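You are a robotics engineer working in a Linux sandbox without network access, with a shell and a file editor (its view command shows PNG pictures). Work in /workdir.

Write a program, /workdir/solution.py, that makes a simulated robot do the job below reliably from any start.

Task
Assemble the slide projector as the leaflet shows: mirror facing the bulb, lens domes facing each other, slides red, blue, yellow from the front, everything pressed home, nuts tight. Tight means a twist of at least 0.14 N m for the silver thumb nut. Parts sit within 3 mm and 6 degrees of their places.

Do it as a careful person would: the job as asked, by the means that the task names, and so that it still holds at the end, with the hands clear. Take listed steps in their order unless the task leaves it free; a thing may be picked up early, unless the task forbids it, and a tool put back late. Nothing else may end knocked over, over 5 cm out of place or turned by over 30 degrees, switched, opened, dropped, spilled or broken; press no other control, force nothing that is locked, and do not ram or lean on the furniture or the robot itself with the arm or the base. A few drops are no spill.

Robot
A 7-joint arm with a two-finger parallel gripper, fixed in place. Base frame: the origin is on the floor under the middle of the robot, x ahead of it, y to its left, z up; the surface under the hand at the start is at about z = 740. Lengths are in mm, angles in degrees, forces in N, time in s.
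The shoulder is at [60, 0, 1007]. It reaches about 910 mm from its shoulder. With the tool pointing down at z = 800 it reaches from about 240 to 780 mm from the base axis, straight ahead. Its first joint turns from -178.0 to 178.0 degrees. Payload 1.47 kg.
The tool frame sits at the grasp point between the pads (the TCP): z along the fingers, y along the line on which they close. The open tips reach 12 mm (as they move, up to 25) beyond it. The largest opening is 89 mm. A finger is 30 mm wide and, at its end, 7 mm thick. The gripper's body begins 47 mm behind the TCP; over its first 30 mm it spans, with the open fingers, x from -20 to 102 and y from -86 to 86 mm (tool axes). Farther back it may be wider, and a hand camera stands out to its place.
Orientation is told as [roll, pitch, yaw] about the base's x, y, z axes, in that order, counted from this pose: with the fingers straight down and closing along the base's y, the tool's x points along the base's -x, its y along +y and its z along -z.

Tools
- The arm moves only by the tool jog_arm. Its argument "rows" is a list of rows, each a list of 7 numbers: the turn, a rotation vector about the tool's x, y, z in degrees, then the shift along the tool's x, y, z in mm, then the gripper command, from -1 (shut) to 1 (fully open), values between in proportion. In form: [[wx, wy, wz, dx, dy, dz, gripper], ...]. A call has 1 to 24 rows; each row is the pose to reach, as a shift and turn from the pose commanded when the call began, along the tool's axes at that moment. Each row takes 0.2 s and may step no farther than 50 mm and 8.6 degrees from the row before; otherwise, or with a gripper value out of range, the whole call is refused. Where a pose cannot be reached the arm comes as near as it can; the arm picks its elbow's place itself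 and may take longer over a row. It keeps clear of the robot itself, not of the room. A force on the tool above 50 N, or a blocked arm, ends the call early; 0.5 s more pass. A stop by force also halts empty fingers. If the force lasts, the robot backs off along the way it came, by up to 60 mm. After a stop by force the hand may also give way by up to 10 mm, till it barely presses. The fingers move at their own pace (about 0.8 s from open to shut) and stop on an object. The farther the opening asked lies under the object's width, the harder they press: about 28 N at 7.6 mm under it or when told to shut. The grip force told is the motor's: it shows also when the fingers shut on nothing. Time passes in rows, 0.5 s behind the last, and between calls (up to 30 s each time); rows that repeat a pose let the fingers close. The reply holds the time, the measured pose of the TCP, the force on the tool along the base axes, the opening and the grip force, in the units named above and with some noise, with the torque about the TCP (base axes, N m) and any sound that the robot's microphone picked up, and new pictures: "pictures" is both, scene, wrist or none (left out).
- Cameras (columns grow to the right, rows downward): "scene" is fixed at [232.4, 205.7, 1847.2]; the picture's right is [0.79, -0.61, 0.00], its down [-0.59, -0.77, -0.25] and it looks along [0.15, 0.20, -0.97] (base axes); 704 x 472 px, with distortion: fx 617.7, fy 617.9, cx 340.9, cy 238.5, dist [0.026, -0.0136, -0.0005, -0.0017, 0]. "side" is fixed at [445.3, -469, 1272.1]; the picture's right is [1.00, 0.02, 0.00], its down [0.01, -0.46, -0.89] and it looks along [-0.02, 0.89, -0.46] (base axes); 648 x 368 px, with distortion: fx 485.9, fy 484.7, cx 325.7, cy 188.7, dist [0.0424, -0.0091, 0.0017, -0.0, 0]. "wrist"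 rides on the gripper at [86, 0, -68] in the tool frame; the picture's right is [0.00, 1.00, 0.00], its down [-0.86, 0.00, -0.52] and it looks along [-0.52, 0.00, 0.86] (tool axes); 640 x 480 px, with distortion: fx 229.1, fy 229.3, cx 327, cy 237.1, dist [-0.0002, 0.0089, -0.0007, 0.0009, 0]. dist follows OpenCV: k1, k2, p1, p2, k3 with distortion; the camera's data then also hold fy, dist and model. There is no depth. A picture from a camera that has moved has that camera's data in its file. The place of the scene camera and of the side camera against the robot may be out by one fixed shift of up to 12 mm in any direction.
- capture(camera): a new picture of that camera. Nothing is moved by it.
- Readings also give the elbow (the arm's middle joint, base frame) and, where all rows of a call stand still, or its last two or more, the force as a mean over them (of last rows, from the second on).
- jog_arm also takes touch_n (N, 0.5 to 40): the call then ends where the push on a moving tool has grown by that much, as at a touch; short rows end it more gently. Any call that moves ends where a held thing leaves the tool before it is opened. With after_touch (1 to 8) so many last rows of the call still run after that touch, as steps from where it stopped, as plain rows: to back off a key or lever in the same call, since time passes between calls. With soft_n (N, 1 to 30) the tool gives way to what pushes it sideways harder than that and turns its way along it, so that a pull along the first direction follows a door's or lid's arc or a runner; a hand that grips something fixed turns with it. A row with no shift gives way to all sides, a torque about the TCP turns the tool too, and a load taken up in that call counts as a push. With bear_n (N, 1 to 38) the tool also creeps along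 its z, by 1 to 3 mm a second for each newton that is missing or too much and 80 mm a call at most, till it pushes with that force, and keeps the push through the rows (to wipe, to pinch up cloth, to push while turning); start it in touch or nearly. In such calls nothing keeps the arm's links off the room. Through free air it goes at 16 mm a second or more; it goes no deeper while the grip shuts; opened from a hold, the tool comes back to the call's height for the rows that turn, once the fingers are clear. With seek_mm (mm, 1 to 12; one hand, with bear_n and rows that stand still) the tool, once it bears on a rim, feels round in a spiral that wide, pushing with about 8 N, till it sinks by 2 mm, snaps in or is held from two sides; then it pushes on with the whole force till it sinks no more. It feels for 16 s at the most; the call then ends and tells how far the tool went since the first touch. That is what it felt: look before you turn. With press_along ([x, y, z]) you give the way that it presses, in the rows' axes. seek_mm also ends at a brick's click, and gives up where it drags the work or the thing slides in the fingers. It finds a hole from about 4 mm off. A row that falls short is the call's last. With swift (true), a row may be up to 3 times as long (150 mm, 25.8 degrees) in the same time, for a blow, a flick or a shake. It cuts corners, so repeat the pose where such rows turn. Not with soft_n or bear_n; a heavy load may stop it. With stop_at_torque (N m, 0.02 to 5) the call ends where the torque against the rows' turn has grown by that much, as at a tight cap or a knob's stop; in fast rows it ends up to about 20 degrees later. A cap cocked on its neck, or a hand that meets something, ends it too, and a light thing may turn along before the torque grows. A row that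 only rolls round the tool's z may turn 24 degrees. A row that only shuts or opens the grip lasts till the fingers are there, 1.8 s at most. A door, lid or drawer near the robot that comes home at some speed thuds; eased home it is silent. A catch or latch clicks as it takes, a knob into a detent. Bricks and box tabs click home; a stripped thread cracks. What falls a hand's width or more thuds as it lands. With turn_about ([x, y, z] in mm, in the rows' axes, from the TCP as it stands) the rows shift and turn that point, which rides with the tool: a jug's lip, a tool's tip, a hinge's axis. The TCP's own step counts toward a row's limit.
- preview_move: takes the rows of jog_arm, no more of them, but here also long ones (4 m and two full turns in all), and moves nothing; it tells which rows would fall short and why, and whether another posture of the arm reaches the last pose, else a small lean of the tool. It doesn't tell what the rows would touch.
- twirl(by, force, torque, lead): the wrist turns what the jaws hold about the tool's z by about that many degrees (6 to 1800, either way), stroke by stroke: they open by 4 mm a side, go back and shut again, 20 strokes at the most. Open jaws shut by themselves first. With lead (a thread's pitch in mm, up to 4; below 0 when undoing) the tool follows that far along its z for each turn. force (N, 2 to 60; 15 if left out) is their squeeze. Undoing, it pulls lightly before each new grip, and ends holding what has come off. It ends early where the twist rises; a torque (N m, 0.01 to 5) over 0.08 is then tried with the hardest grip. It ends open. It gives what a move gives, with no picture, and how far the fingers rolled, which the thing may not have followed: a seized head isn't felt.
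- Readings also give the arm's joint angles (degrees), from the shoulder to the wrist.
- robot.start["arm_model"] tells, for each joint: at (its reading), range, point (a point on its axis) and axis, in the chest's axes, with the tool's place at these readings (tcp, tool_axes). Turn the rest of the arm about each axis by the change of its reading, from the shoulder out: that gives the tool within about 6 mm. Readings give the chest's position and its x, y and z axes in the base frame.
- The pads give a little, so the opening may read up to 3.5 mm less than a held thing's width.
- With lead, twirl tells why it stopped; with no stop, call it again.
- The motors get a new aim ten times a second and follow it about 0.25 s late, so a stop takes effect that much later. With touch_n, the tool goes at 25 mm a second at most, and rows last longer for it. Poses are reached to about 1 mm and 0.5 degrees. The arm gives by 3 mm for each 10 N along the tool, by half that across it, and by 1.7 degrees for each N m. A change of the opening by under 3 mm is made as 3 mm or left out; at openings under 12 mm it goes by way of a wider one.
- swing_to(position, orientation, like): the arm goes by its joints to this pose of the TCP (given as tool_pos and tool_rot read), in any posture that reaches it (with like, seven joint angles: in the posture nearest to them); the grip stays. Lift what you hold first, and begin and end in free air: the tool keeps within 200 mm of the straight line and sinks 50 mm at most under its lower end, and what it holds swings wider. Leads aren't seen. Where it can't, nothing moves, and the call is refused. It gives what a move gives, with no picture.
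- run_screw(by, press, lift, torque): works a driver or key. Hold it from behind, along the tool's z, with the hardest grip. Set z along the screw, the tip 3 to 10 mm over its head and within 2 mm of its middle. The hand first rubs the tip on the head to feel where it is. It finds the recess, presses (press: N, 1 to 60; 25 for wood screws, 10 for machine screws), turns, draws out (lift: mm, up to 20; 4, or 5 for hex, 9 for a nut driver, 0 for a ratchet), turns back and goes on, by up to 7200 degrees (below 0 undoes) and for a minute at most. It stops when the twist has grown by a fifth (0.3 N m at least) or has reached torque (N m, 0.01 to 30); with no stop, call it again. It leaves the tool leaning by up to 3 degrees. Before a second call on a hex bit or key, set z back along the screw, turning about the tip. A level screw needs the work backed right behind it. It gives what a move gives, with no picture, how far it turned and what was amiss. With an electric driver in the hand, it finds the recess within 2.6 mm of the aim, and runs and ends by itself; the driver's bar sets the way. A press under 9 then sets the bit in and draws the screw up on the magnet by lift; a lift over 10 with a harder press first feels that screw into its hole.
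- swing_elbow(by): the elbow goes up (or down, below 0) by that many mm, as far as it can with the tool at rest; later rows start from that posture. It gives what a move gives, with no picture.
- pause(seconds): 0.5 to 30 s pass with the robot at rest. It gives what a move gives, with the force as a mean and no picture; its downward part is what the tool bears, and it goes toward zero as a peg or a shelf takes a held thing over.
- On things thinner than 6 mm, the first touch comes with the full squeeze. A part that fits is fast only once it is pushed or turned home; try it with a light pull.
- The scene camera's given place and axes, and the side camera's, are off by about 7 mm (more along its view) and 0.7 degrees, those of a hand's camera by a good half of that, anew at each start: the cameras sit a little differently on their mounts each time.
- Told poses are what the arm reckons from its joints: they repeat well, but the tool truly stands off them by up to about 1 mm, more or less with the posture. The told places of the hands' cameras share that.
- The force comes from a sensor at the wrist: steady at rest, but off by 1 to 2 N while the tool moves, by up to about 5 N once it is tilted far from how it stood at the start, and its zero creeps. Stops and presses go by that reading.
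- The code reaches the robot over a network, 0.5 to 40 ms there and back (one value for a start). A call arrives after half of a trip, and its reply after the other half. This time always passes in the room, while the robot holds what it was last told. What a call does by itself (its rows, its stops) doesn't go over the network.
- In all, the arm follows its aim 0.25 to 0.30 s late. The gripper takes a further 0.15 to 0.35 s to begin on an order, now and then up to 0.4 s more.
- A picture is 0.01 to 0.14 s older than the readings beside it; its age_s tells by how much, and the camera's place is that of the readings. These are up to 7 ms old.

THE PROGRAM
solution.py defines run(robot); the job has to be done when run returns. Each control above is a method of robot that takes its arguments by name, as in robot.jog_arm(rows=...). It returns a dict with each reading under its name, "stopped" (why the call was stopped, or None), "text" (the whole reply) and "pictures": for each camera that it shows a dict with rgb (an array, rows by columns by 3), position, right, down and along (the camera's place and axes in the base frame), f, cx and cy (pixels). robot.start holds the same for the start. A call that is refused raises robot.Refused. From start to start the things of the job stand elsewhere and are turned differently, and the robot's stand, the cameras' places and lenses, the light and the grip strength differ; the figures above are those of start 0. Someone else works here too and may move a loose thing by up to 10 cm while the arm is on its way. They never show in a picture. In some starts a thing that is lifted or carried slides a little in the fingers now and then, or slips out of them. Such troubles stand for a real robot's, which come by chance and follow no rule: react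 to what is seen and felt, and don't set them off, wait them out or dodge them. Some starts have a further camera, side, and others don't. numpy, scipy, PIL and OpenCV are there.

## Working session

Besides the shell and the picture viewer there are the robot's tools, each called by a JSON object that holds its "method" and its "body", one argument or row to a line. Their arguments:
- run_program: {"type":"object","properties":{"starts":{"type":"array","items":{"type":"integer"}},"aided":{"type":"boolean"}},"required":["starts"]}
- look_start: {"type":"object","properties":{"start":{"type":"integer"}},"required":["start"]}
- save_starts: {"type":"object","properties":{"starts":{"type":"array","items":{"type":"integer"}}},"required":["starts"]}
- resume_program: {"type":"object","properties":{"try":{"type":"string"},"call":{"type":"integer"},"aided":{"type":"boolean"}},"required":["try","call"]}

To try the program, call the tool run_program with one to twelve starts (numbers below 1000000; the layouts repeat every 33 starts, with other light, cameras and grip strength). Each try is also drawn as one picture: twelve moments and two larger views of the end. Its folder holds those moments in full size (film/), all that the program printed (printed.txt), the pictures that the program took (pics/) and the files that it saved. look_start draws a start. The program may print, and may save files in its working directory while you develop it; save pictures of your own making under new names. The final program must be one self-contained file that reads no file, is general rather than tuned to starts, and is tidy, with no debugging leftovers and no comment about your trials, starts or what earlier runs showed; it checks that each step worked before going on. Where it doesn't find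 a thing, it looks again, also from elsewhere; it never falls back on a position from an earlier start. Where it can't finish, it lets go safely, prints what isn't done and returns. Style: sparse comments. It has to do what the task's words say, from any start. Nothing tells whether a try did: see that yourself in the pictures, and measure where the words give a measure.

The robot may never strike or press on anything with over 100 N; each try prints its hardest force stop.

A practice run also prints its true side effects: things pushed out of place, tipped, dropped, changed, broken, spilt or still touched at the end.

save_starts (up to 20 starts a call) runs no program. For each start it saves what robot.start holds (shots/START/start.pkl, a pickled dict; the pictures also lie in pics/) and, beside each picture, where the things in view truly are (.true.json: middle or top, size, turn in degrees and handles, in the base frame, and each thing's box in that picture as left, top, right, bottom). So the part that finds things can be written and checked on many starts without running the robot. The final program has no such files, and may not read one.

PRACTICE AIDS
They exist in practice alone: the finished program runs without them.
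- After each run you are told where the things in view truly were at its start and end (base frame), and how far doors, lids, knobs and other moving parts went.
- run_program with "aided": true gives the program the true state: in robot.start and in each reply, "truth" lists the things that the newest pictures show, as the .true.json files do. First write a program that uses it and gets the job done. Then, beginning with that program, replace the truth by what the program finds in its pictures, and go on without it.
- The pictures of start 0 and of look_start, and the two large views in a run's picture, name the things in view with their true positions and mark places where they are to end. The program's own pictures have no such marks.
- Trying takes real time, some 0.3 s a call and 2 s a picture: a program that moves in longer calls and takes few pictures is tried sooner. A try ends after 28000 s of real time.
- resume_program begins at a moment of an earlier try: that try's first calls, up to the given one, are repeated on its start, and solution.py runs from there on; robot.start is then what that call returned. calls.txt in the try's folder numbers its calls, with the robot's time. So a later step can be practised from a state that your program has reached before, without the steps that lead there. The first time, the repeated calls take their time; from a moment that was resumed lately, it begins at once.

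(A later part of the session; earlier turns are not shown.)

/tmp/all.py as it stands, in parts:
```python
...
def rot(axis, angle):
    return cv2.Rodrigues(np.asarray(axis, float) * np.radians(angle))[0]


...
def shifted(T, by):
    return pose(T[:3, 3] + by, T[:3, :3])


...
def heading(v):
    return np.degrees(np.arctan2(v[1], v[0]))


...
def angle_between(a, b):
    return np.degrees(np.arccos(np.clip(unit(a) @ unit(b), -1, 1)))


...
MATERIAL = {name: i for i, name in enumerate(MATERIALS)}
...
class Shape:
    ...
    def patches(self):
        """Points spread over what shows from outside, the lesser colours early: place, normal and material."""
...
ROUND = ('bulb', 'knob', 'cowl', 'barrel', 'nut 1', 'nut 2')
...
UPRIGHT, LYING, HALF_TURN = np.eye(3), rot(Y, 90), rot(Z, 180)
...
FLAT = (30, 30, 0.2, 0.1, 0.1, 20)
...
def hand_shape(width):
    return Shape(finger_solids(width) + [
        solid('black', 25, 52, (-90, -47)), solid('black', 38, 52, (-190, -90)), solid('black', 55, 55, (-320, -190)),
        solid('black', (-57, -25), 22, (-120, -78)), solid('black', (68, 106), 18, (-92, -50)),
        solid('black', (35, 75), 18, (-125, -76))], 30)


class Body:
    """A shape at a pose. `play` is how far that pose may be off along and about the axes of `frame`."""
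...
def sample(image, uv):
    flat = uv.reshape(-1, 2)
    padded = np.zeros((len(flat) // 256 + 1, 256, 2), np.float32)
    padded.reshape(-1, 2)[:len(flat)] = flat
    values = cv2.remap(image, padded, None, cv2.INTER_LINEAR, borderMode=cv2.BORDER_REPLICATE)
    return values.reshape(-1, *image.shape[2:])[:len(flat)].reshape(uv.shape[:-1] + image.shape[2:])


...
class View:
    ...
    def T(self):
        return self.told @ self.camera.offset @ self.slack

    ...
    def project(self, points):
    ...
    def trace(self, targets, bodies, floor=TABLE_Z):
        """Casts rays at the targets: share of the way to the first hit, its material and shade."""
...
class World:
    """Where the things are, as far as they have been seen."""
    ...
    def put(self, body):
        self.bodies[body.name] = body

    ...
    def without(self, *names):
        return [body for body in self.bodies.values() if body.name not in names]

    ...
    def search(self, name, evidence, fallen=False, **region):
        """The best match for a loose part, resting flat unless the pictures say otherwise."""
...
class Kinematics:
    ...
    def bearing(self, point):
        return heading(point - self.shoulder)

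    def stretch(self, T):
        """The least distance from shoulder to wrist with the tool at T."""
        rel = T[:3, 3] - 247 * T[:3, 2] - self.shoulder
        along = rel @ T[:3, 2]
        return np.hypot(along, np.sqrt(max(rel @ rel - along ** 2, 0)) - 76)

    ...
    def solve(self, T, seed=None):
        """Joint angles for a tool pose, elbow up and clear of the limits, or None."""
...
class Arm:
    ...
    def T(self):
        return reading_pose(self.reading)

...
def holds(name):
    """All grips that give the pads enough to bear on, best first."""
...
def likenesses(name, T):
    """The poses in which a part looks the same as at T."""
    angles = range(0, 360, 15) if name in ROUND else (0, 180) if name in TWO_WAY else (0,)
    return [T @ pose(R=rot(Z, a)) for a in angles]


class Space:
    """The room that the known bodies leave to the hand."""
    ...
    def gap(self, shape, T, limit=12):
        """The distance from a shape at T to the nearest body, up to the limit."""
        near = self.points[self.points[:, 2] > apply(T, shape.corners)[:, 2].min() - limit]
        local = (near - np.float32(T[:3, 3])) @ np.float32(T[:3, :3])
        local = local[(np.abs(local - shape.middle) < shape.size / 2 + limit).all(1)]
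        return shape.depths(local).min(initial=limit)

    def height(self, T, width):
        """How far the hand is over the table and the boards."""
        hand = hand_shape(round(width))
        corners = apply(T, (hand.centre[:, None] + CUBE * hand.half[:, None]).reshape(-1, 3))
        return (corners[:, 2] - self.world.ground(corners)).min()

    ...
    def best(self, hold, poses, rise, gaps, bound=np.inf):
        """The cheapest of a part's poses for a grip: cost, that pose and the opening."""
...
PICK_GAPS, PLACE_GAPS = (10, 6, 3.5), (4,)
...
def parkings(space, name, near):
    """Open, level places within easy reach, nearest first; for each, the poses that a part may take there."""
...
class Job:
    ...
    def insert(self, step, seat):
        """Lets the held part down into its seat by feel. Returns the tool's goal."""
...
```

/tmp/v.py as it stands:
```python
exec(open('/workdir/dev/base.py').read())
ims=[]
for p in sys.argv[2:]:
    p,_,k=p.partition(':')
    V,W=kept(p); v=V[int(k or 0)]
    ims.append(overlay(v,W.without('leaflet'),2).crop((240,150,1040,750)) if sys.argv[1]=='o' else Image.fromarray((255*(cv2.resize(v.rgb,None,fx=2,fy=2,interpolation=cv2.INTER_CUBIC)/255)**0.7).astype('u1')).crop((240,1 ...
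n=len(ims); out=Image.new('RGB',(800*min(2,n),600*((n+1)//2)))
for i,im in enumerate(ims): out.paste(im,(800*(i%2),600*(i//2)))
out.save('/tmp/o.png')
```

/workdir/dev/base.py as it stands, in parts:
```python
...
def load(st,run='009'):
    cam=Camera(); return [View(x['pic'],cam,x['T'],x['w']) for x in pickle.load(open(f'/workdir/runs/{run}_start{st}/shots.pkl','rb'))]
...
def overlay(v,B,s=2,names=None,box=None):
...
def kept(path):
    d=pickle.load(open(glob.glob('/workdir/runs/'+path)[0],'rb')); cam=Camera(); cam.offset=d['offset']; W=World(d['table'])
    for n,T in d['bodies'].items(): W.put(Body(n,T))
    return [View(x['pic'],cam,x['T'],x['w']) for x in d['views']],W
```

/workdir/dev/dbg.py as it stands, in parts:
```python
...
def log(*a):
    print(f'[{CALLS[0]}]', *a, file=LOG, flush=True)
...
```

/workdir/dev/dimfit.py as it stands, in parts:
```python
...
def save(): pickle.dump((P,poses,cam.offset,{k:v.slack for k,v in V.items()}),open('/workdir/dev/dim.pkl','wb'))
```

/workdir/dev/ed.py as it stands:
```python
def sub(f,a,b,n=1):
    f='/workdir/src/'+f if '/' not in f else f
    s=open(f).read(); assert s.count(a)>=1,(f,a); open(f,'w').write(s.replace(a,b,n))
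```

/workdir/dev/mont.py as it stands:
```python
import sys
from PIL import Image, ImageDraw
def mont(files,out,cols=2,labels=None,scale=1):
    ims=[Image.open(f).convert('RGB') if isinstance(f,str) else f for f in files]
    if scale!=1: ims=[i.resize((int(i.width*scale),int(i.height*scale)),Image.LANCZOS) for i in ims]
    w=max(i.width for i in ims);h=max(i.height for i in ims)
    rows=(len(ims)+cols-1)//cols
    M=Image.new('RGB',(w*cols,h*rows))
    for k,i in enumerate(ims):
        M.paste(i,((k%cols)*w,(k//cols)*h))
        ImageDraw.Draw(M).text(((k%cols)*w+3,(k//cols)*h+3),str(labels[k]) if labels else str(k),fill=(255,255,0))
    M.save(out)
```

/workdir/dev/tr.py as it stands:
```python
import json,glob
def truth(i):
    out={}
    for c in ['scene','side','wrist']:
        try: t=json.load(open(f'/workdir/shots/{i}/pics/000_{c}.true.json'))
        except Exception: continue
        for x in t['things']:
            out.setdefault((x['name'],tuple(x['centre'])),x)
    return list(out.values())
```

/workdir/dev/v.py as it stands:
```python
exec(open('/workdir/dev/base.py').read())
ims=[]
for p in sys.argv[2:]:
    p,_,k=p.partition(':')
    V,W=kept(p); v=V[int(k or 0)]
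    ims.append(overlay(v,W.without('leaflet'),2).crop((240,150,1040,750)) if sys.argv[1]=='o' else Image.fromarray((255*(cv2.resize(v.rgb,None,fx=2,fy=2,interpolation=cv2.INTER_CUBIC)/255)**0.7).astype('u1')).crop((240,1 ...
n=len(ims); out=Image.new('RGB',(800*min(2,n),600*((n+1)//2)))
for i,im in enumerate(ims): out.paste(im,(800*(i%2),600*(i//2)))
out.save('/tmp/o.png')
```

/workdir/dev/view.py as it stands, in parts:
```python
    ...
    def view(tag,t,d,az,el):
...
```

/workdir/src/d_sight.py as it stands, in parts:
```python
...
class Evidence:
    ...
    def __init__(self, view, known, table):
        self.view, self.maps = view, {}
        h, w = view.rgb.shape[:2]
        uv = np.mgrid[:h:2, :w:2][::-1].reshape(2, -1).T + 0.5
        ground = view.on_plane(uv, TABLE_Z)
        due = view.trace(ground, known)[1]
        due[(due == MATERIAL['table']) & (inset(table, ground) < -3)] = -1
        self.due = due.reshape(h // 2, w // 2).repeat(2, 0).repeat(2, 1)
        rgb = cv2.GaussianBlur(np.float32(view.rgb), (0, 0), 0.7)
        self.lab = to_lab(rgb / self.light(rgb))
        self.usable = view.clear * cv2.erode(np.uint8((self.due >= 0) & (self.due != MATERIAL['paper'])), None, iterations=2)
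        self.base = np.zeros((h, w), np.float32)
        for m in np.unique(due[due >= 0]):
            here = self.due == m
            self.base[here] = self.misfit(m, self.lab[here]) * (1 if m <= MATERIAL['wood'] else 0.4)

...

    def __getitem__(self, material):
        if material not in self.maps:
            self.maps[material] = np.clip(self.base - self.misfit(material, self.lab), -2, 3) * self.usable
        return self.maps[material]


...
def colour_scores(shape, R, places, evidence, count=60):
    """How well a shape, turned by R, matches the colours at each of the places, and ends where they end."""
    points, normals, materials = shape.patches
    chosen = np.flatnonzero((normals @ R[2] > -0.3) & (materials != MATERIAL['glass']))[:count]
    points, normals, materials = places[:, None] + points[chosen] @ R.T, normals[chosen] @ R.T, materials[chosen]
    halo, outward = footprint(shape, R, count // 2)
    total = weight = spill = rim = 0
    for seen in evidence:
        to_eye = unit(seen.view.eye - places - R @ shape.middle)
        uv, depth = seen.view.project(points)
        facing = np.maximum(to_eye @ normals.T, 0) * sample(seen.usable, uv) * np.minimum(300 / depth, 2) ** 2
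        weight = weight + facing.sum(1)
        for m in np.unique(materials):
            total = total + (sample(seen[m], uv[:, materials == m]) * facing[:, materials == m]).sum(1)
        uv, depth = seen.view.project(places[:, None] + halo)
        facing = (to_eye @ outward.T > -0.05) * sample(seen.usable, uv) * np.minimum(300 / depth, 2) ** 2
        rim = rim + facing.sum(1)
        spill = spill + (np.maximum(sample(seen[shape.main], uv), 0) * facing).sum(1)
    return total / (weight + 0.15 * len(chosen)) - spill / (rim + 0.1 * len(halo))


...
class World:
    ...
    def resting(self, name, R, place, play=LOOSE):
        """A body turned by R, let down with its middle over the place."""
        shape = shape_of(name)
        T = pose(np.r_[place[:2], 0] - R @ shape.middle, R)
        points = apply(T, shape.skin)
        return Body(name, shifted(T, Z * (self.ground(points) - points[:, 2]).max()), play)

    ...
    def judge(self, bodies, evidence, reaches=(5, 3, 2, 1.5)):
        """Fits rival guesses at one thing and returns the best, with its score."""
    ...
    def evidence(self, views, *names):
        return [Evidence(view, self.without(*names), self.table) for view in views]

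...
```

View /tmp/o.png

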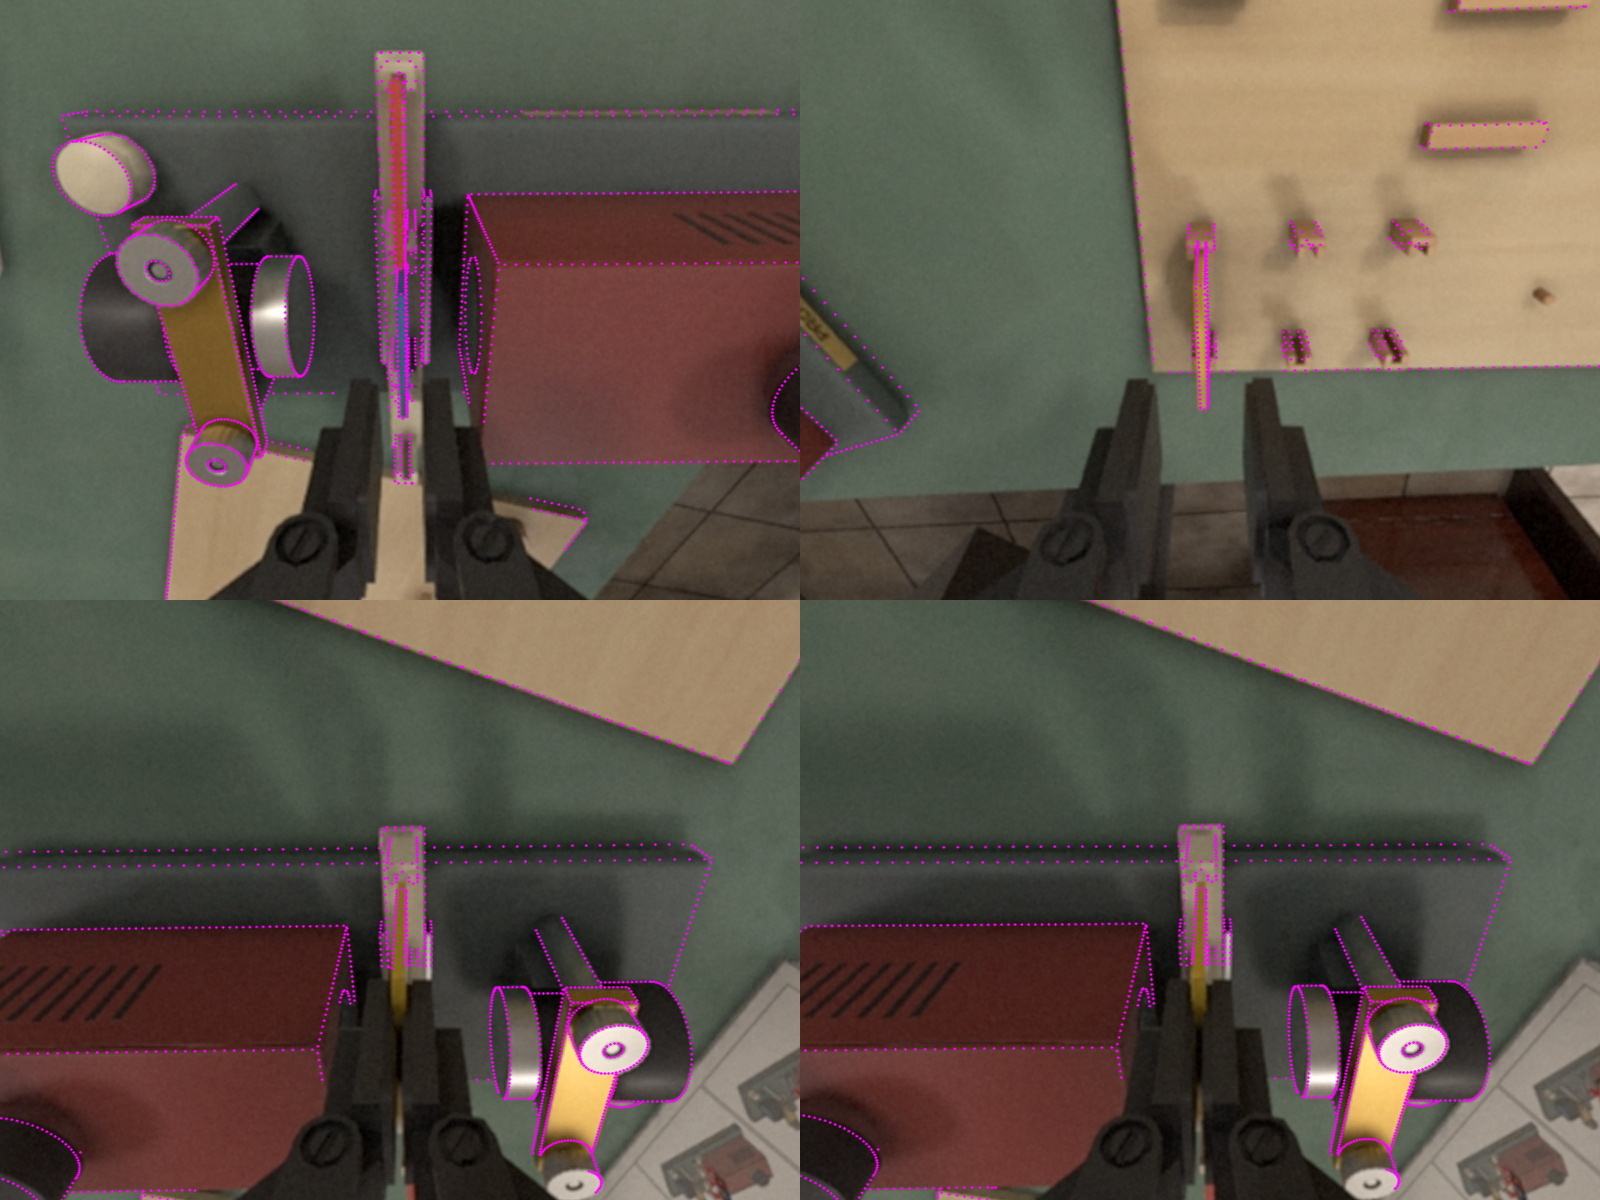

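```bash
cd /workdir && ls runs/016_start39 | grep house | head -6 | tr '\n' ' '; ls runs/016_start35 | grep mirror | head -3 | tr '\n' ' '; ls runs/016_start40 | grep knob | head -4 | tr '\n' ' '; python3 dev/v.py O '016_start39/k022*' '016_start39/k023*' '016_start35/k008*' '016_start40/k007*'
```

```text
k020_house.pkl k021_find_house.pkl k022_house.pkl k023_house.pkl k024_house.pkl k025_house.pkl k008_mirror.pkl k009_find_mirror.pkl k010_mirror.pkl k005_knob.pkl k006_find_knob.pkl k007_knob.pkl k008_find_knob.pkl 
```

View /tmp/o.png

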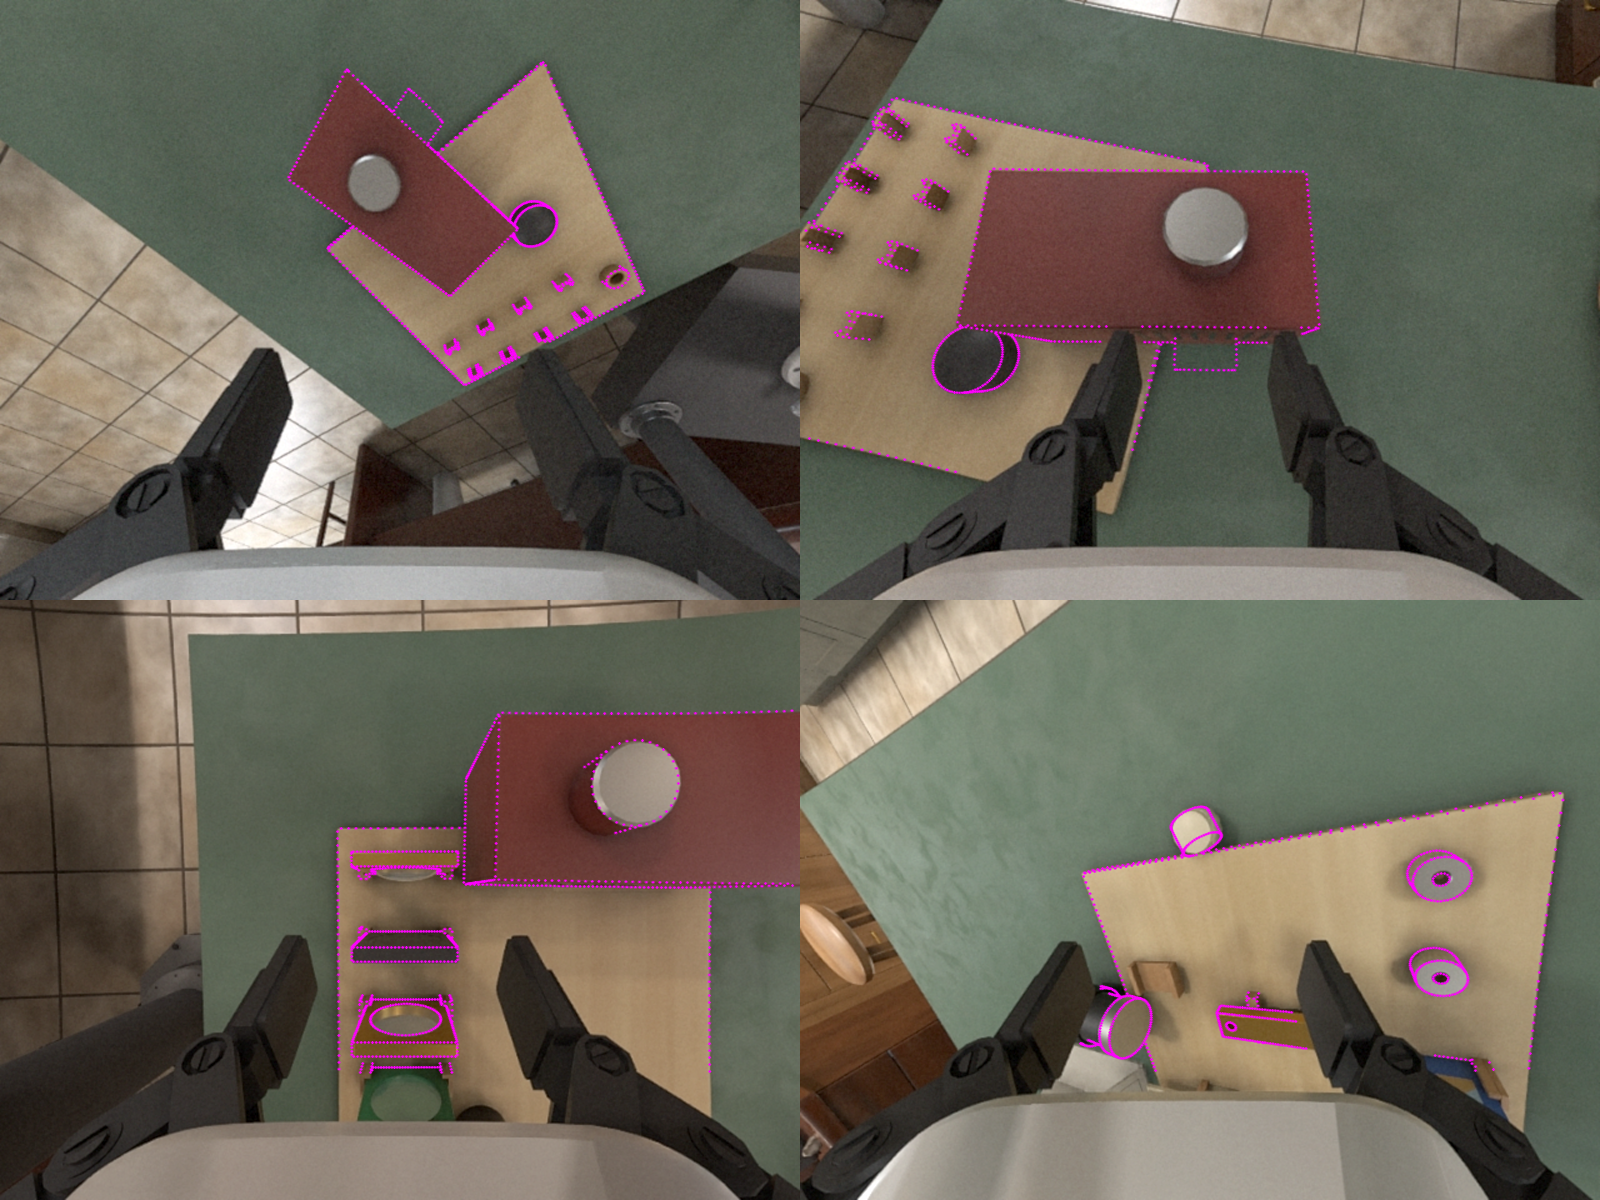

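```bash
cd /workdir && cat >> dev/base.py <<'E'
def state(path):
    d=pickle.load(open('/workdir/runs/'+path,'rb')); W=World(d['table'],[Body(n,T) for n,T in d['bodies'].items()]); W.hosts=d['hosts']
    st=int(path.split('start')[1].split('/')[0])%33
    return W,Kinematics(pickle.load(open(f'/workdir/shots/{st}/start.pkl','rb')))
def tilt(T): return round(angle_between(T[:3,2],-Z))
E
cat > /tmp/p.py <<'E'
exec(open('/workdir/dev/base.py').read())
for path,name in (('016_start33/state_house.pkl','house'),('016_start40/state_barrel.pkl','barrel')):
    W,kin=state(path); sp=Space(W,kin,name); b=W[name]; print(name,b.middle,b.T[2,:3],'table',W.table.round().tolist(), W['leaflet'].T[:3,3])
    ok=[]
    for h in holds(name):
        src=likenesses(name,b.T) if name in ROUND else [b.T]
        c,at,op=sp.best(h,src,50,PICK_GAPS)
        if op: ok.append((round(c+h.cost,1),h.width,tilt(at@h.T),round(kin.stretch(at@h.T))))
    print(len(holds(name)),len(ok),sorted(ok)[:8])
    print([p(UPRIGHT)[0][:3,3].round() for p in parkings(sp,name,b.middle)])
E
python3 /tmp/p.py; grep -A1 -B3 '\[47\] down' runs/016_start40/log.txt; grep -B2 -A8 '\[282\] down' runs/016_start40/log.txt | cut -c1-200; python3 -c "
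import pickle
for s in (0,7,2):
  d=pickle.load(open(f'/workdir/shots/{s}/start.pkl','rb')); print(d['chest position'], d['arm_model']['range'])"
```

```text
house [216.3  828.06 793.85] [-0.05  0.08  1.  ] table [[1059.0, 367.0], [719.0, 843.0], [298.0, 1048.0], [112.0, 935.0], [-11.0, 814.0], [-46.0, 777.0], [-81.0, 741.0], [-83.0, 731.0], [-84.0, 721.0], [-76.0, 709.0], [-67.0, 697.0], [274.0, 347.0], [445.0, 177.0], [683.0, -59.0], [726.0, -99.0], [738.0, -106.0], [748.0, -103.0], [765.0, -89.0], [806.0, -49.0], [848.0, -7.0], [890.0, 35.0], [976.0, 122.0], [1001.0, 150.0], [1009.0, 163.0]] [690.94 530.86 739.99]
980 58 [(np.float64(9.1), 34, 40, 614), (np.float64(9.1), 34, 40, 616), (np.float64(9.2), 34, 41, 627), (np.float64(9.3), 34, 41, 629), (np.float64(9.5), 34, 40, 613), (np.float64(9.5), 34, 40, 615), (np.float64(10.2), 34, 41, 627), (np.float64(10.3), 34, 40, 605)]
[]
barrel [852.58 318.49 769.95] [-0.99  0.03 -0.12] table [[1086.0, 295.0], [1080.0, 302.0], [1075.0, 309.0], [1069.0, 316.0], [1063.0, 323.0], [1058.0, 330.0], [1052.0, 337.0], [931.0, 486.0], [628.0, 832.0], [373.0, 1034.0], [197.0, 947.0], [185.0, 940.0], [89.0, 844.0], [-4.0, 749.0], [-17.0, 732.0], [-20.0, 722.0], [46.0, 654.0], [248.0, 452.0], [692.0, 18.0], [718.0, -7.0], [744.0, -32.0], [771.0, -58.0], [797.0, -83.0], [809.0, -91.0], [827.0, -78.0], [854.0, -53.0], [943.0, 36.0], [1006.0, 102.0], [1015.0, 114.0]] [659.91 556.88 739.99]
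154 0 []
[array([340., 460., 774.])]
[41] take knob 8.4 27.5 47.5 [28, 30]
[42] travel 12 [-0.09 -0.17 -0.62 -0.05  0.01 -0.  ] [ 10.  70.   5.  40. -22.  46.  38.]
[43] spot knob [ 1.26 -0.52  0.01 -0.01 -0.02 -0.02] [2.24 0.62]
[47] down [ 2.89 -0.59 -3.9   0.16  0.09 -0.02] [-0.1  0.1  0.6]
[49] travel 8 [ 0.21 -0.    0.13 -0.14  0.16  0.23] [ 6. 37.  7. 80. -8. 39. 67.]
[277] travel 16 [-0.07  0.32 -0.06 -0.06  0.31 -0.18] [-4. 61. 20. 61. -9. 31. 21.]
[278] spot knob [ 1.87 -0.58  0.   -0.03  0.01 -2.13] [2.28 0.29]
[282] down [ 0.7  -0.31 -0.86  0.12  0.09 -0.22] [1.3 0.2 1.4]
[283]    >> stopped in row 1: the force on the tool passed its limit at 50 N (the readings are from after the stop); the commanded pose is now the measured one ['stops so far: 1, the hardest at 50 N']
[283] grip 27.5 0.0 21.5 [0.2 0.1 4.3] [ 2.15 -2.61 -3.64  0.18  0.41 -0.24]
[284]    >> None ['stops so far: 1, the hardest at 50 N']
[285]    >> None ['stops so far: 1, the hardest at 50 N']
[285] take knob 8.7 27.5 47.5 [30, 30]
[286]    >> None ['stops so far: 1, the hardest at 50 N']
[287]    >> None ['stops so far: 1, the hardest at 50 N']
[287] travel 27 [ 0.1   0.05  0.53  0.35  0.22 -0.2 ] [ -15.   70.   45.   57.  -45.   39. -141.]
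[-0.1, -0.0, 1007.1] [[-175.0, 175.0], [-116.0, 118.0], [-175.0, 175.0], [-3.0, 181.0], [-175.0, 175.0], [-95.0, 178.0], [-175.0, 175.0]]
[-0.1, -0.1, 1006.8] [[-175.0, 175.0], [-116.0, 118.0], [-175.0, 175.0], [-3.0, 181.0], [-175.0, 175.0], [-95.0, 178.0], [-175.0, 175.0]]
[-0.2, 0.3, 1007.0] [[-175.0, 175.0], [-116.0, 118.0], [-175.0, 175.0], [-3.0, 181.0], [-175.0, 175.0], [-95.0, 178.0], [-175.0, 175.0]]
```

```bash
cd /workdir && sed -n '44,47p' runs/016_start40/calls.txt; cat > /tmp/p.py <<'E'
exec(open('/workdir/dev/base.py').read())
V,W=kept('016_start40/k005*'); kin=state('016_start40/state_knob.pkl')[1]
T=V[0].tool; print(T.round(2), kin.stretch(T), kin.stretch(shifted(T,-50*Z)), kin.solve(shifted(T,-50*Z)))
W,kin=state('016_start40/state_barrel.pkl'); name='barrel'; b=W[name]; sp=Space(W,kin,name)
print(b.T.round(2), kin.bearing(b.middle), heading(b.T[:3,2]))
import collections
r=[]
for h in holds(name):
  for T in likenesses(name,b.T):
    P=T@h.T
    if kin.stretch(P)<690 and tilt(P)<80: r.append((round(kin.stretch(P)),tilt(P),h.width,round(sp.height(P,h.width),1),round(float(sp.gap(hand_shape(round(h.width+7)),P)),1)))
print(sorted(set(r))[:30])
E
python3 /tmp/p.py; grep -h 'travel' runs/01[456]*/log.txt | sed 's/.*\] \[//; s/\]//' | awk '{print $4}' | sort -n | uniq -c | head -8
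```

```text
44 129.8 s jog_arm
45 130.9 s jog_arm
46 132.1 s jog_arm
47 133.9 s jog_arm
[[  0.85  -0.27   0.45 864.  ]
 [ -0.25  -0.96  -0.11 131.1 ]
 [  0.47  -0.02  -0.88 823.4 ]
 [  0.     0.     0.     1.  ]] 640.8423045779608 642.4760581437685 [ 13.45  75.47  -5.24  38.5  -10.68  41.49  35.71]
[[ -0.11  -0.66   0.74 852.58]
 [ -0.06   0.75   0.66 318.49]
 [ -0.99   0.03  -0.12 769.95]
 [  0.     0.     0.     1.  ]] 21.89558464932382 41.78680297116876
[(629, 63, 50.5, np.float64(-12.6), -16.7), (629, 73, 50.5, np.float64(-28.6), -34.4), (631, 53, 50.5, np.float64(0.9), -6.4), (632, 63, 50.5, np.float64(-14.0), -17.8), (632, 73, 50.5, np.float64(-29.5), -32.7), (634, 53, 50.5, np.float64(-0.9), -6.4), (634, 63, 50.5, np.float64(-15.4), -18.2), (634, 73, 50.5, np.float64(-30.3), -31.1), (637, 45, 50.5, np.float64(6.3), -4.9), (637, 53, 50.5, np.float64(-2.7), -6.4), (637, 63, 50.5, np.float64(-16.7), -19.5), (637, 73, 50.5, np.float64(-31.2), -30.5), (639, 53, 50.5, np.float64(-4.5), -6.4), (640, 45, 50.5, np.float64(4.2), -4.9), (640, 63, 50.5, np.float64(-18.1), -19.8), (640, 73, 50.5, np.float64(-32.0), -32.3), (642, 45, 50.5, np.float64(2.1), -4.9), (642, 53, 50.5, np.float64(-6.3), -6.4), (645, 45, 50.5, np.float64(-0.0), -4.9), (647, 40, 50.5, np.float64(8.7), 0.4), (647, 40, 50.5, np.float64(13.3), 7.6), (647, 45, 50.5, np.float64(-2.1), -3.9), (649, 40, 50.5, np.float64(6.4), 0.4), (649, 40, 50.5, np.float64(11.0), 7.6), (652, 40, 50.5, np.float64(4.1), 0.4), (652, 40, 50.5, np.float64(8.7), 7.6), (654, 40, 50.5, np.float64(1.8), 0.4), (654, 40, 50.5, np.float64(6.4), 7.6), (656, 40, 50.5, np.float64(-0.5), 0.4), (656, 40, 50.5, np.float64(4.0), 7.6)]
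      1 37.
      2 40.
      1 41.
      2 42.
      1 46.
      1 47.
      1 48.
      2 49.
```

```bash
cd /workdir && grep -v 'stops so far: 1, the hardest at 50 N.\]$' runs/016_start40/log.txt | sed -n '/^\[440\]/,/== mirror/p' | grep -v -E 'travel' | cut -c1-150 | tail -22;  grep -v 'stops so far' runs/016_start40/log.txt | sed -n '/== lens 1/,/== lens 2/p' | grep -E 'aim|depth|verify|hand' | cut -c1-130 | head -30; grep -h -E 'left the tool' runs/01*/log.txt | cut -c1-100; grep -B3 'left the tool' runs/014*/log.txt | head -5 | cut -c1-120
```

```text
[471] spot knob [-2.48 -3.85  0.02  0.02 -0.01 -1.56] [1.28 0.31]
[471] take knob 12.1 27.5 47.5 [30, 60]
[473] spot knob [-0.48 -0.39  0.02  0.01 -0.01 -2.01] [1.08 0.3 ]
[477] down [ 0.08 -0.45  0.55  0.18 -0.19  0.13] [0.5 1.  0.3]
[478] grip 27.5 27.5 28.3 [0.3 1.  0.5] [ 0.11 -0.5   0.42  0.18 -0.09  0.13]
[481] in hand [ 1.42 -0.01  0.63  0.02  1.84 -0.  ] [0.19 0.08 0.04 0.07 0.06 0.08 0.08]
[481] aim [-0.8   0.05  0.14  0.03  0.11 -0.  ] 0.49 756
[485] depth [ 0.45  0.21 10.96] [0.4 0.6 0.9]
[486] depth [-6.35 -5.29  8.36] [-0.5 -1.4  8.2]
[489] in hand [ 0.98  0.    0.48 -0.    2.    0.  ] [0.18 0.06 0.06 0.09 0.05 0.13 0.09]
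[489] aim [ 0.45 -0.04  0.06  0.    0.02 -0.01] 0.52 789
[493] depth [ 0.47 -0.16 11.76] [-0.1  0.7  0.9]
[494] depth [-13.23  10.84   0.66] [0.1 1.1 1.7]
[495] pressed [-13.23  11.04   0.46] [-4.2 -4.3 12.6]
[504] press 20 [ -3.86   4.02 -20.21] [-7.7 -1.4 15.7]
[505] press 30 [ -3.86   4.22 -20.41] [-13.9 -10.   30.7]
[506] press 38 [ -3.86   4.42 -20.51] [-17.  -13.7  37.8]
[507] press 38 [ -3.86   4.52 -20.51] [-16.9 -13.6  37.9]
[508] press more [ -4.06   4.42 -20.51] [-18.9 -16.   42.1]
[509] top -20.00686219939496
[511] verify [0. 0. 0. 0. 0. 0.] 0.0
[511] == mirror
[545] in hand [-0.38  0.12  0.06 -0.1   0.27  0.03] [0.79 0.65 0.23 0.35 0.4  0.69 0.26]
[545] aim [-0.56 -0.77  0.01  0.   -0.01  0.  ] 0.15 433
[549] depth [ 0.31  0.29 25.28] [0.2 0.4 0.6]
[550] depth [ 2.61  1.19 24.88] [0.1 2.2 5.3]
[553] in hand [-0.03 -0.05 -0.14  0.29  0.57 -0.03] [0.8  0.64 0.3  0.38 0.39 0.7  0.25]
[553] aim [-0.08  0.06  0.01  0.   -0.01 -0.  ] 0.16 427
[557] depth [ 0.18  0.53 24.91] [0.2 0.9 0.5]
[558] depth [ 2.98 -2.87 24.71] [1.5 1.8 6.2]
[561] in hand [-0.67  0.09 -0.28  0.01  1.72 -0.21] [0.78 0.31 0.25 0.14 0.38 0.67 0.26]
[561] aim [ 0.34  0.01  0.02  0.   -0.02 -0.  ] 0.15 430
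[565] depth [ 0.    0.13 25.4 ] [0.  0.6 0.9]
[566] depth [ 0.8   6.43 25.1 ] [0.7 1.4 5.8]
[569] in hand [-0.16  0.15 -0.05  0.03  0.98 -0.18] [0.75 0.61 0.23 0.33 0.39 0.64 0.24]
[569] aim [-0.37  0.11  0.   -0.   -0.01 -0.  ] 0.15 523
[573] depth [ 0.32  0.14 25.16] [0.6 0.9 0.9]
[574] depth [ 3.72 -0.56 24.56] [1.5 2.3 6. ]
[577] in hand [-0.36  0.04 -0.43  0.16  0.31 -0.01] [0.78 0.63 0.16 0.35 0.42 0.66 0.24]
[577] aim [ 0.05  0.13 -0.01  0.   -0.01  0.  ] 0.18 547
[581] depth [ 0.02  0.74 25.43] [0.3 0.5 0.7]
[582] depth [ 0.52  3.74 25.43] [-2.   0.8  7.6]
[585] in hand [ 0.31 -0.11 -0.29  0.29  0.07 -0.02] [0.79 0.63 0.27 0.37 0.41 0.67 0.26]
[585] aim [ 0.07 -0.26 -0.02  0.    0.01 -0.  ] 0.16 536
[589] depth [-0.2  -0.28 25.72] [0.4 0.8 0.8]
[590] depth [-3.6  -0.78 -0.28] [0.1 0.2 1.3]
[595] verify [-3.18 -1.36 -0.12  1.28  0.11 -1.15] 0.69
[189]    >> stopped in row 3: the held thing left the tool; the commanded pose is now the measured o
[231]    >> stopped in row 4: the held thing left the tool; the commanded pose is now the measured o
[231] TROUBLE stopped in row 4: the held thing left the tool; the commanded pose is now the measured
[157]    >> stopped in row 6: the held thing left the tool; the commanded pose is now the measured o
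[157] TROUBLE stopped in row 6: the held thing left the tool; the commanded pose is now the measured
[225] spot barrel [ 0.92 -0.52  0.02  0.06  1.03  0.02] [0.75 0.54]
[229] down [ 0.11 -0.56 -0.24  0.2   0.33 -0.09] [0.6 0.6 0.1]
[230] grip 50.5 50.8 27.1 [-0.1  0.   2.4] [ 0.61 -0.64 -0.2   0.1  -0.01  0.11]
[231]    >> stopped in row 4: the held thing left the tool; the commanded pose is now the measured one []
[231] TROUBLE stopped in row 4: the held thing left the tool; the commanded pose is now the measured one
```

```bash
cd /workdir && python3 - <<'E'
import sys; sys.path.insert(0,'dev')
from ed import sub
sub('d_sight.py',"""        due = view.trace(ground, known)[1]
""","""        share, due, _ = view.trace(ground, known)
        self.depth = cv2.resize(np.float32(share * view.project(ground)[1]).reshape(h // 2, w // 2), (w, h))
""")
sub('d_sight.py',"""    def __getitem__(self, material):
        if material not in self.maps:""","""    def sight(self, points):
        \"\"\"Where points show in the picture, and how much that counts; nothing if a known body hides them.\"\"\"
        uv, depth = self.view.project(points)
        return uv, sample(self.usable, uv) * (sample(self.depth, uv) > depth - 12) * np.minimum(300 / depth, 2) ** 2

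    def __getitem__(self, material):
        if material not in self.maps:""")
sub('d_sight.py',"""        uv, depth = seen.view.project(points)
        facing = np.maximum(to_eye @ normals.T, 0) * sample(seen.usable, uv) * np.minimum(300 / depth, 2) ** 2
""","""        uv, counts = seen.sight(points)
        facing = np.maximum(to_eye @ normals.T, 0) * counts
""")
sub('d_sight.py',"""        uv, depth = seen.view.project(places[:, None] + halo)
        facing = (to_eye @ outward.T > -0.05) * sample(seen.usable, uv) * np.minimum(300 / depth, 2) ** 2
""","""        uv, counts = seen.sight(places[:, None] + halo)
        facing = (to_eye @ outward.T > -0.05) * counts
""")
E
cat > /tmp/p.py <<'E'
exec(open('/workdir/dev/base.py').read())
V,W=kept('016_start46/k001*'); ev=W.evidence(V,'bulb','knob')
ims=[]
for yaw in (-138,42):
    R=rot(Z,yaw)@LYING; b=W.resting('bulb',R,np.array([70,483,0.]),FLAT); W.judge([b],ev); print(yaw,b.middle,b.scores,[round(colour_scores(b.shape,b.T[:3,:3],b.T[None,:3,3],[e],200)[0],2) for e in ev])
print(np.bincount(b.shape.patches[2])/len(b.shape.patches[2]))
rows=[]
for e in ev:
    u=e.view.project(b.middle)[0].astype(int)
    if not(40<u[0]<600 and 40<u[1]<400): continue
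    c=lambda im: cv2.resize(im[u[1]-40:u[1]+40,u[0]-40:u[0]+40],None,fx=3,fy=3,interpolation=cv2.INTER_NEAREST)
    rows.append(np.vstack([c(e.view.rgb)]+[c(np.uint8((e[MATERIAL[m]]+2)*50))[...,None].repeat(3,2) for m in('cream','blue','brass')]))
Image.fromarray(np.hstack(rows)).save('/tmp/o.png')
E
python3 /tmp/p.py
```

```text
-138 [ 71.44 484.5  760.7 ] (np.float64(0.30503013936272155), np.float64(0.1472003636633832)) [np.float64(0.0), np.float64(0.0), np.float64(0.29), np.float64(0.36), np.float64(-0.09), np.float64(0.0), np.float64(0.0), np.float64(0.0), np.float64(0.21)]
42 [ 69.22 481.42 760.71] (np.float64(0.8378632814923248), np.float64(0.25010132567991206)) [np.float64(0.0), np.float64(0.0), np.float64(0.78), np.float64(0.86), np.float64(0.32), np.float64(0.0), np.float64(0.0), np.float64(0.0), np.float64(0.34)]
[0.   0.   0.   0.   0.   0.   0.62 0.23 0.   0.   0.   0.16]
```

View /tmp/o.png

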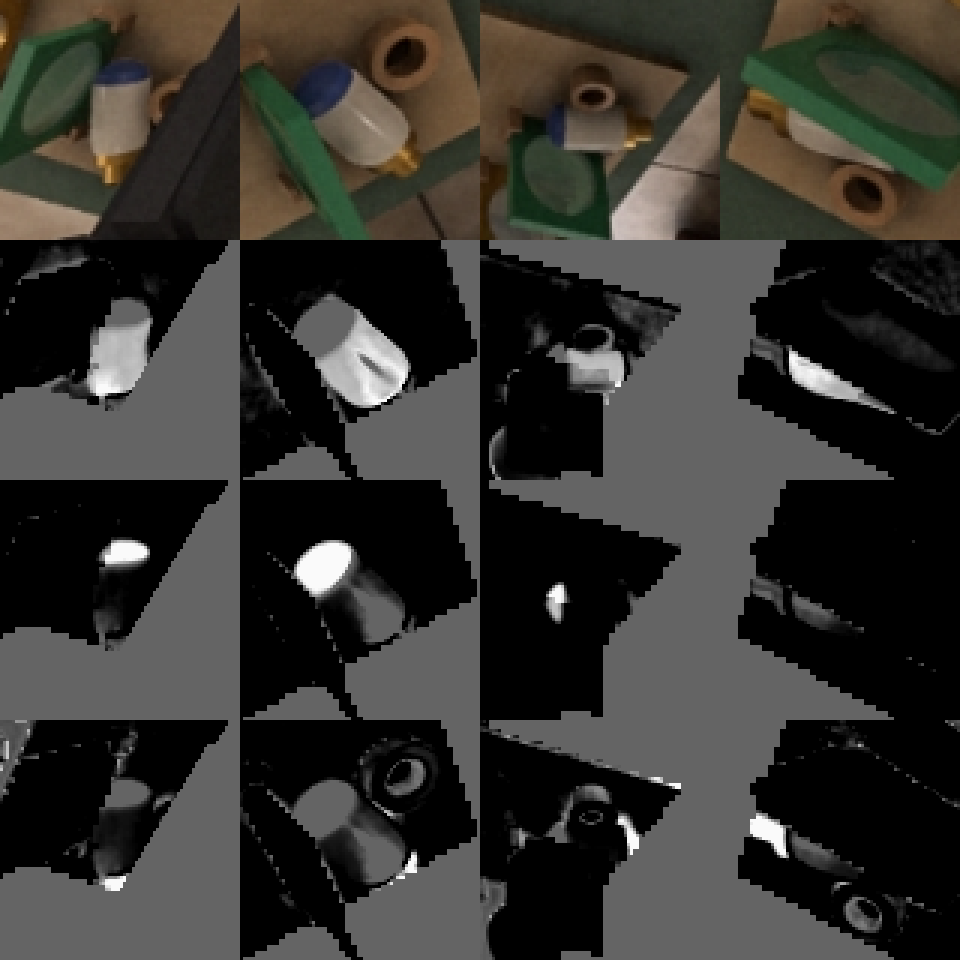

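```bash
cd /workdir && ls runs/016_start59 | grep bulb | tr '\n' ' '; grep -E 'bulb|hand' runs/016_start59/log.txt runs/016_start39/log.txt | grep -E 'bulb' | cut -c1-140; cat > /tmp/p.py <<'E'
exec(open('/workdir/dev/base.py').read())
V,W=kept('016_start46/k001*'); ev=W.evidence(V,'bulb','knob')
R=rot(Z,42)@LYING; b=W.resting('bulb',R,np.array([70,483,0.]),FLAT); W.judge([b],ev); W.put(b)
ims=[overlay(V[k],W.without(),5,['bulb'],(400,400)) for k in (2,3,4)]
for p in ('016_start59/k002*','016_start59/k003*','016_start39/k002*','016_start39/k003*','015_start3/k003*'):
    V,W=kept(p); ims.append(overlay(V[0],W.without(),3,['bulb'],(400,400)))
out=Image.new('RGB',(1600,800))
for i,im in enumerate(ims): out.paste(im,(400*(i%4),400*(i//4)))
out.save('/tmp/o.png')
E
python3 /tmp/p.py
```

```text
k002_bulb.pkl k003_bulb_aim.pkl k004_bulb_set.pkl state_bulb.pkl runs/016_start59/log.txt:[21] found bulb [1.83 0.47] [103.75 534.77 760.96] 89.5
runs/016_start59/log.txt:[21] == bulb
runs/016_start59/log.txt:[21] take bulb 12.1 23.4 43.4 [47, 45]
runs/016_start59/log.txt:[23] spot bulb [ 0.12  0.68  0.    0.   -0.   -0.37] [2.13 0.39]
runs/016_start39/log.txt:[21] found bulb [1.99 0.55] [259.76 369.11 751.95] 90.0
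runs/016_start39/log.txt:[21] == bulb
runs/016_start39/log.txt:[21] take bulb 10.4 23.4 43.4 [30, 60]
runs/016_start39/log.txt:[23] spot bulb [ 0.3  -0.25  0.03 -0.02  0.    0.6 ] [2.38 0.43]
```

View /tmp/o.png

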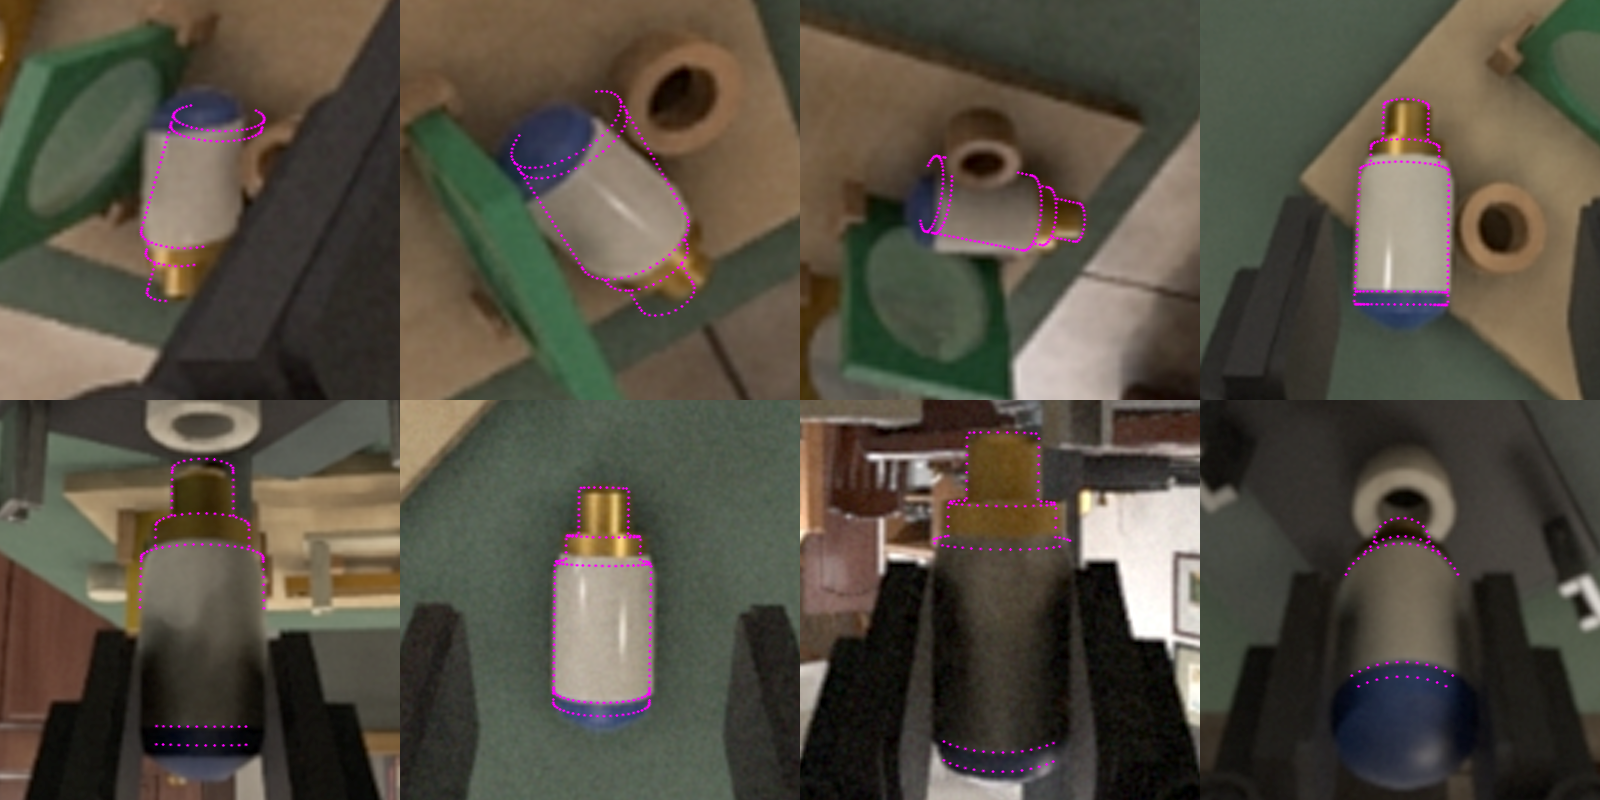

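```bash
cd /workdir && python3 - <<'E'
import glob,re,numpy as np
for f in sorted(glob.glob('runs/01[4-9]*/log.txt')):
    step=''; out=[]
    for l in open(f):
        if '==' in l: step=l.split('==')[1].strip()
        m=re.search(r'(in hand|spot [a-z 12]+|aim) \[([^\]]*)\]',l)
        if m and not(f.endswith(('start40/log.txt','start46/log.txt','start35/log.txt')) or 'start39' in f and step=='house'):
            v=np.array(m[2].split(),float)
            if np.abs(v[:3]).max()>1.9 or np.abs(v[3:]).max()>3: out.append(f'{step}:{m[1]} {v.round(1).tolist()}')
        if ' find ' in l and not any('find' in o and step in o for o in out): out.append(step+':find')
    print(f.split('/')[1],'; '.join(out[:12]))
E
```

```text
014_start1 mirror:in hand [-0.2, 0.1, 2.0, -0.1, -0.0, -0.0]; lens 2:in hand [-0.0, 0.1, 4.7, -0.0, 0.1, -0.1]; barrel:find; barrel:in hand [-1.0, 0.0, 0.6, -0.1, -3.9, 0.1]; barrel:spot barrel [4.4, -0.5, 0.2, -0.0, 1.0, 0.6]; strap:find
015_start3 barrel:spot barrel [-3.9, 4.1, 0.0, 0.0, -0.0, 3.1]; barrel:spot barrel [-3.7, 3.0, -0.1, 0.1, -0.1, -2.2]
016_start33 house:find
016_start34 lens 1:in hand [-0.3, 0.1, 5.1, 0.0, -0.6, -0.1]; strap:in hand [-0.5, 0.0, 0.2, -0.2, 3.3, -0.2]; yellow slide:find
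016_start35 mirror:find
016_start39 knob:in hand [-2.4, 0.1, 3.5, -0.0, 0.6, 0.0]; lens 2:in hand [-1.4, 0.0, 6.3, 0.0, 1.5, -0.0]; filter:in hand [-0.6, 0.0, 6.8, -0.0, 0.6, 0.0]; house:find
016_start40 knob:find; barrel:find
016_start46 bulb:find
016_start57 knob:spot knob [0.4, -0.3, 0.0, 0.0, 0.0, -3.9]; knob:in hand [0.2, 0.0, -0.3, -0.0, 3.5, 0.0]; knob:in hand [-2.7, 0.1, 2.1, -0.1, 2.7, -0.0]
016_start59 nut 2:find
```

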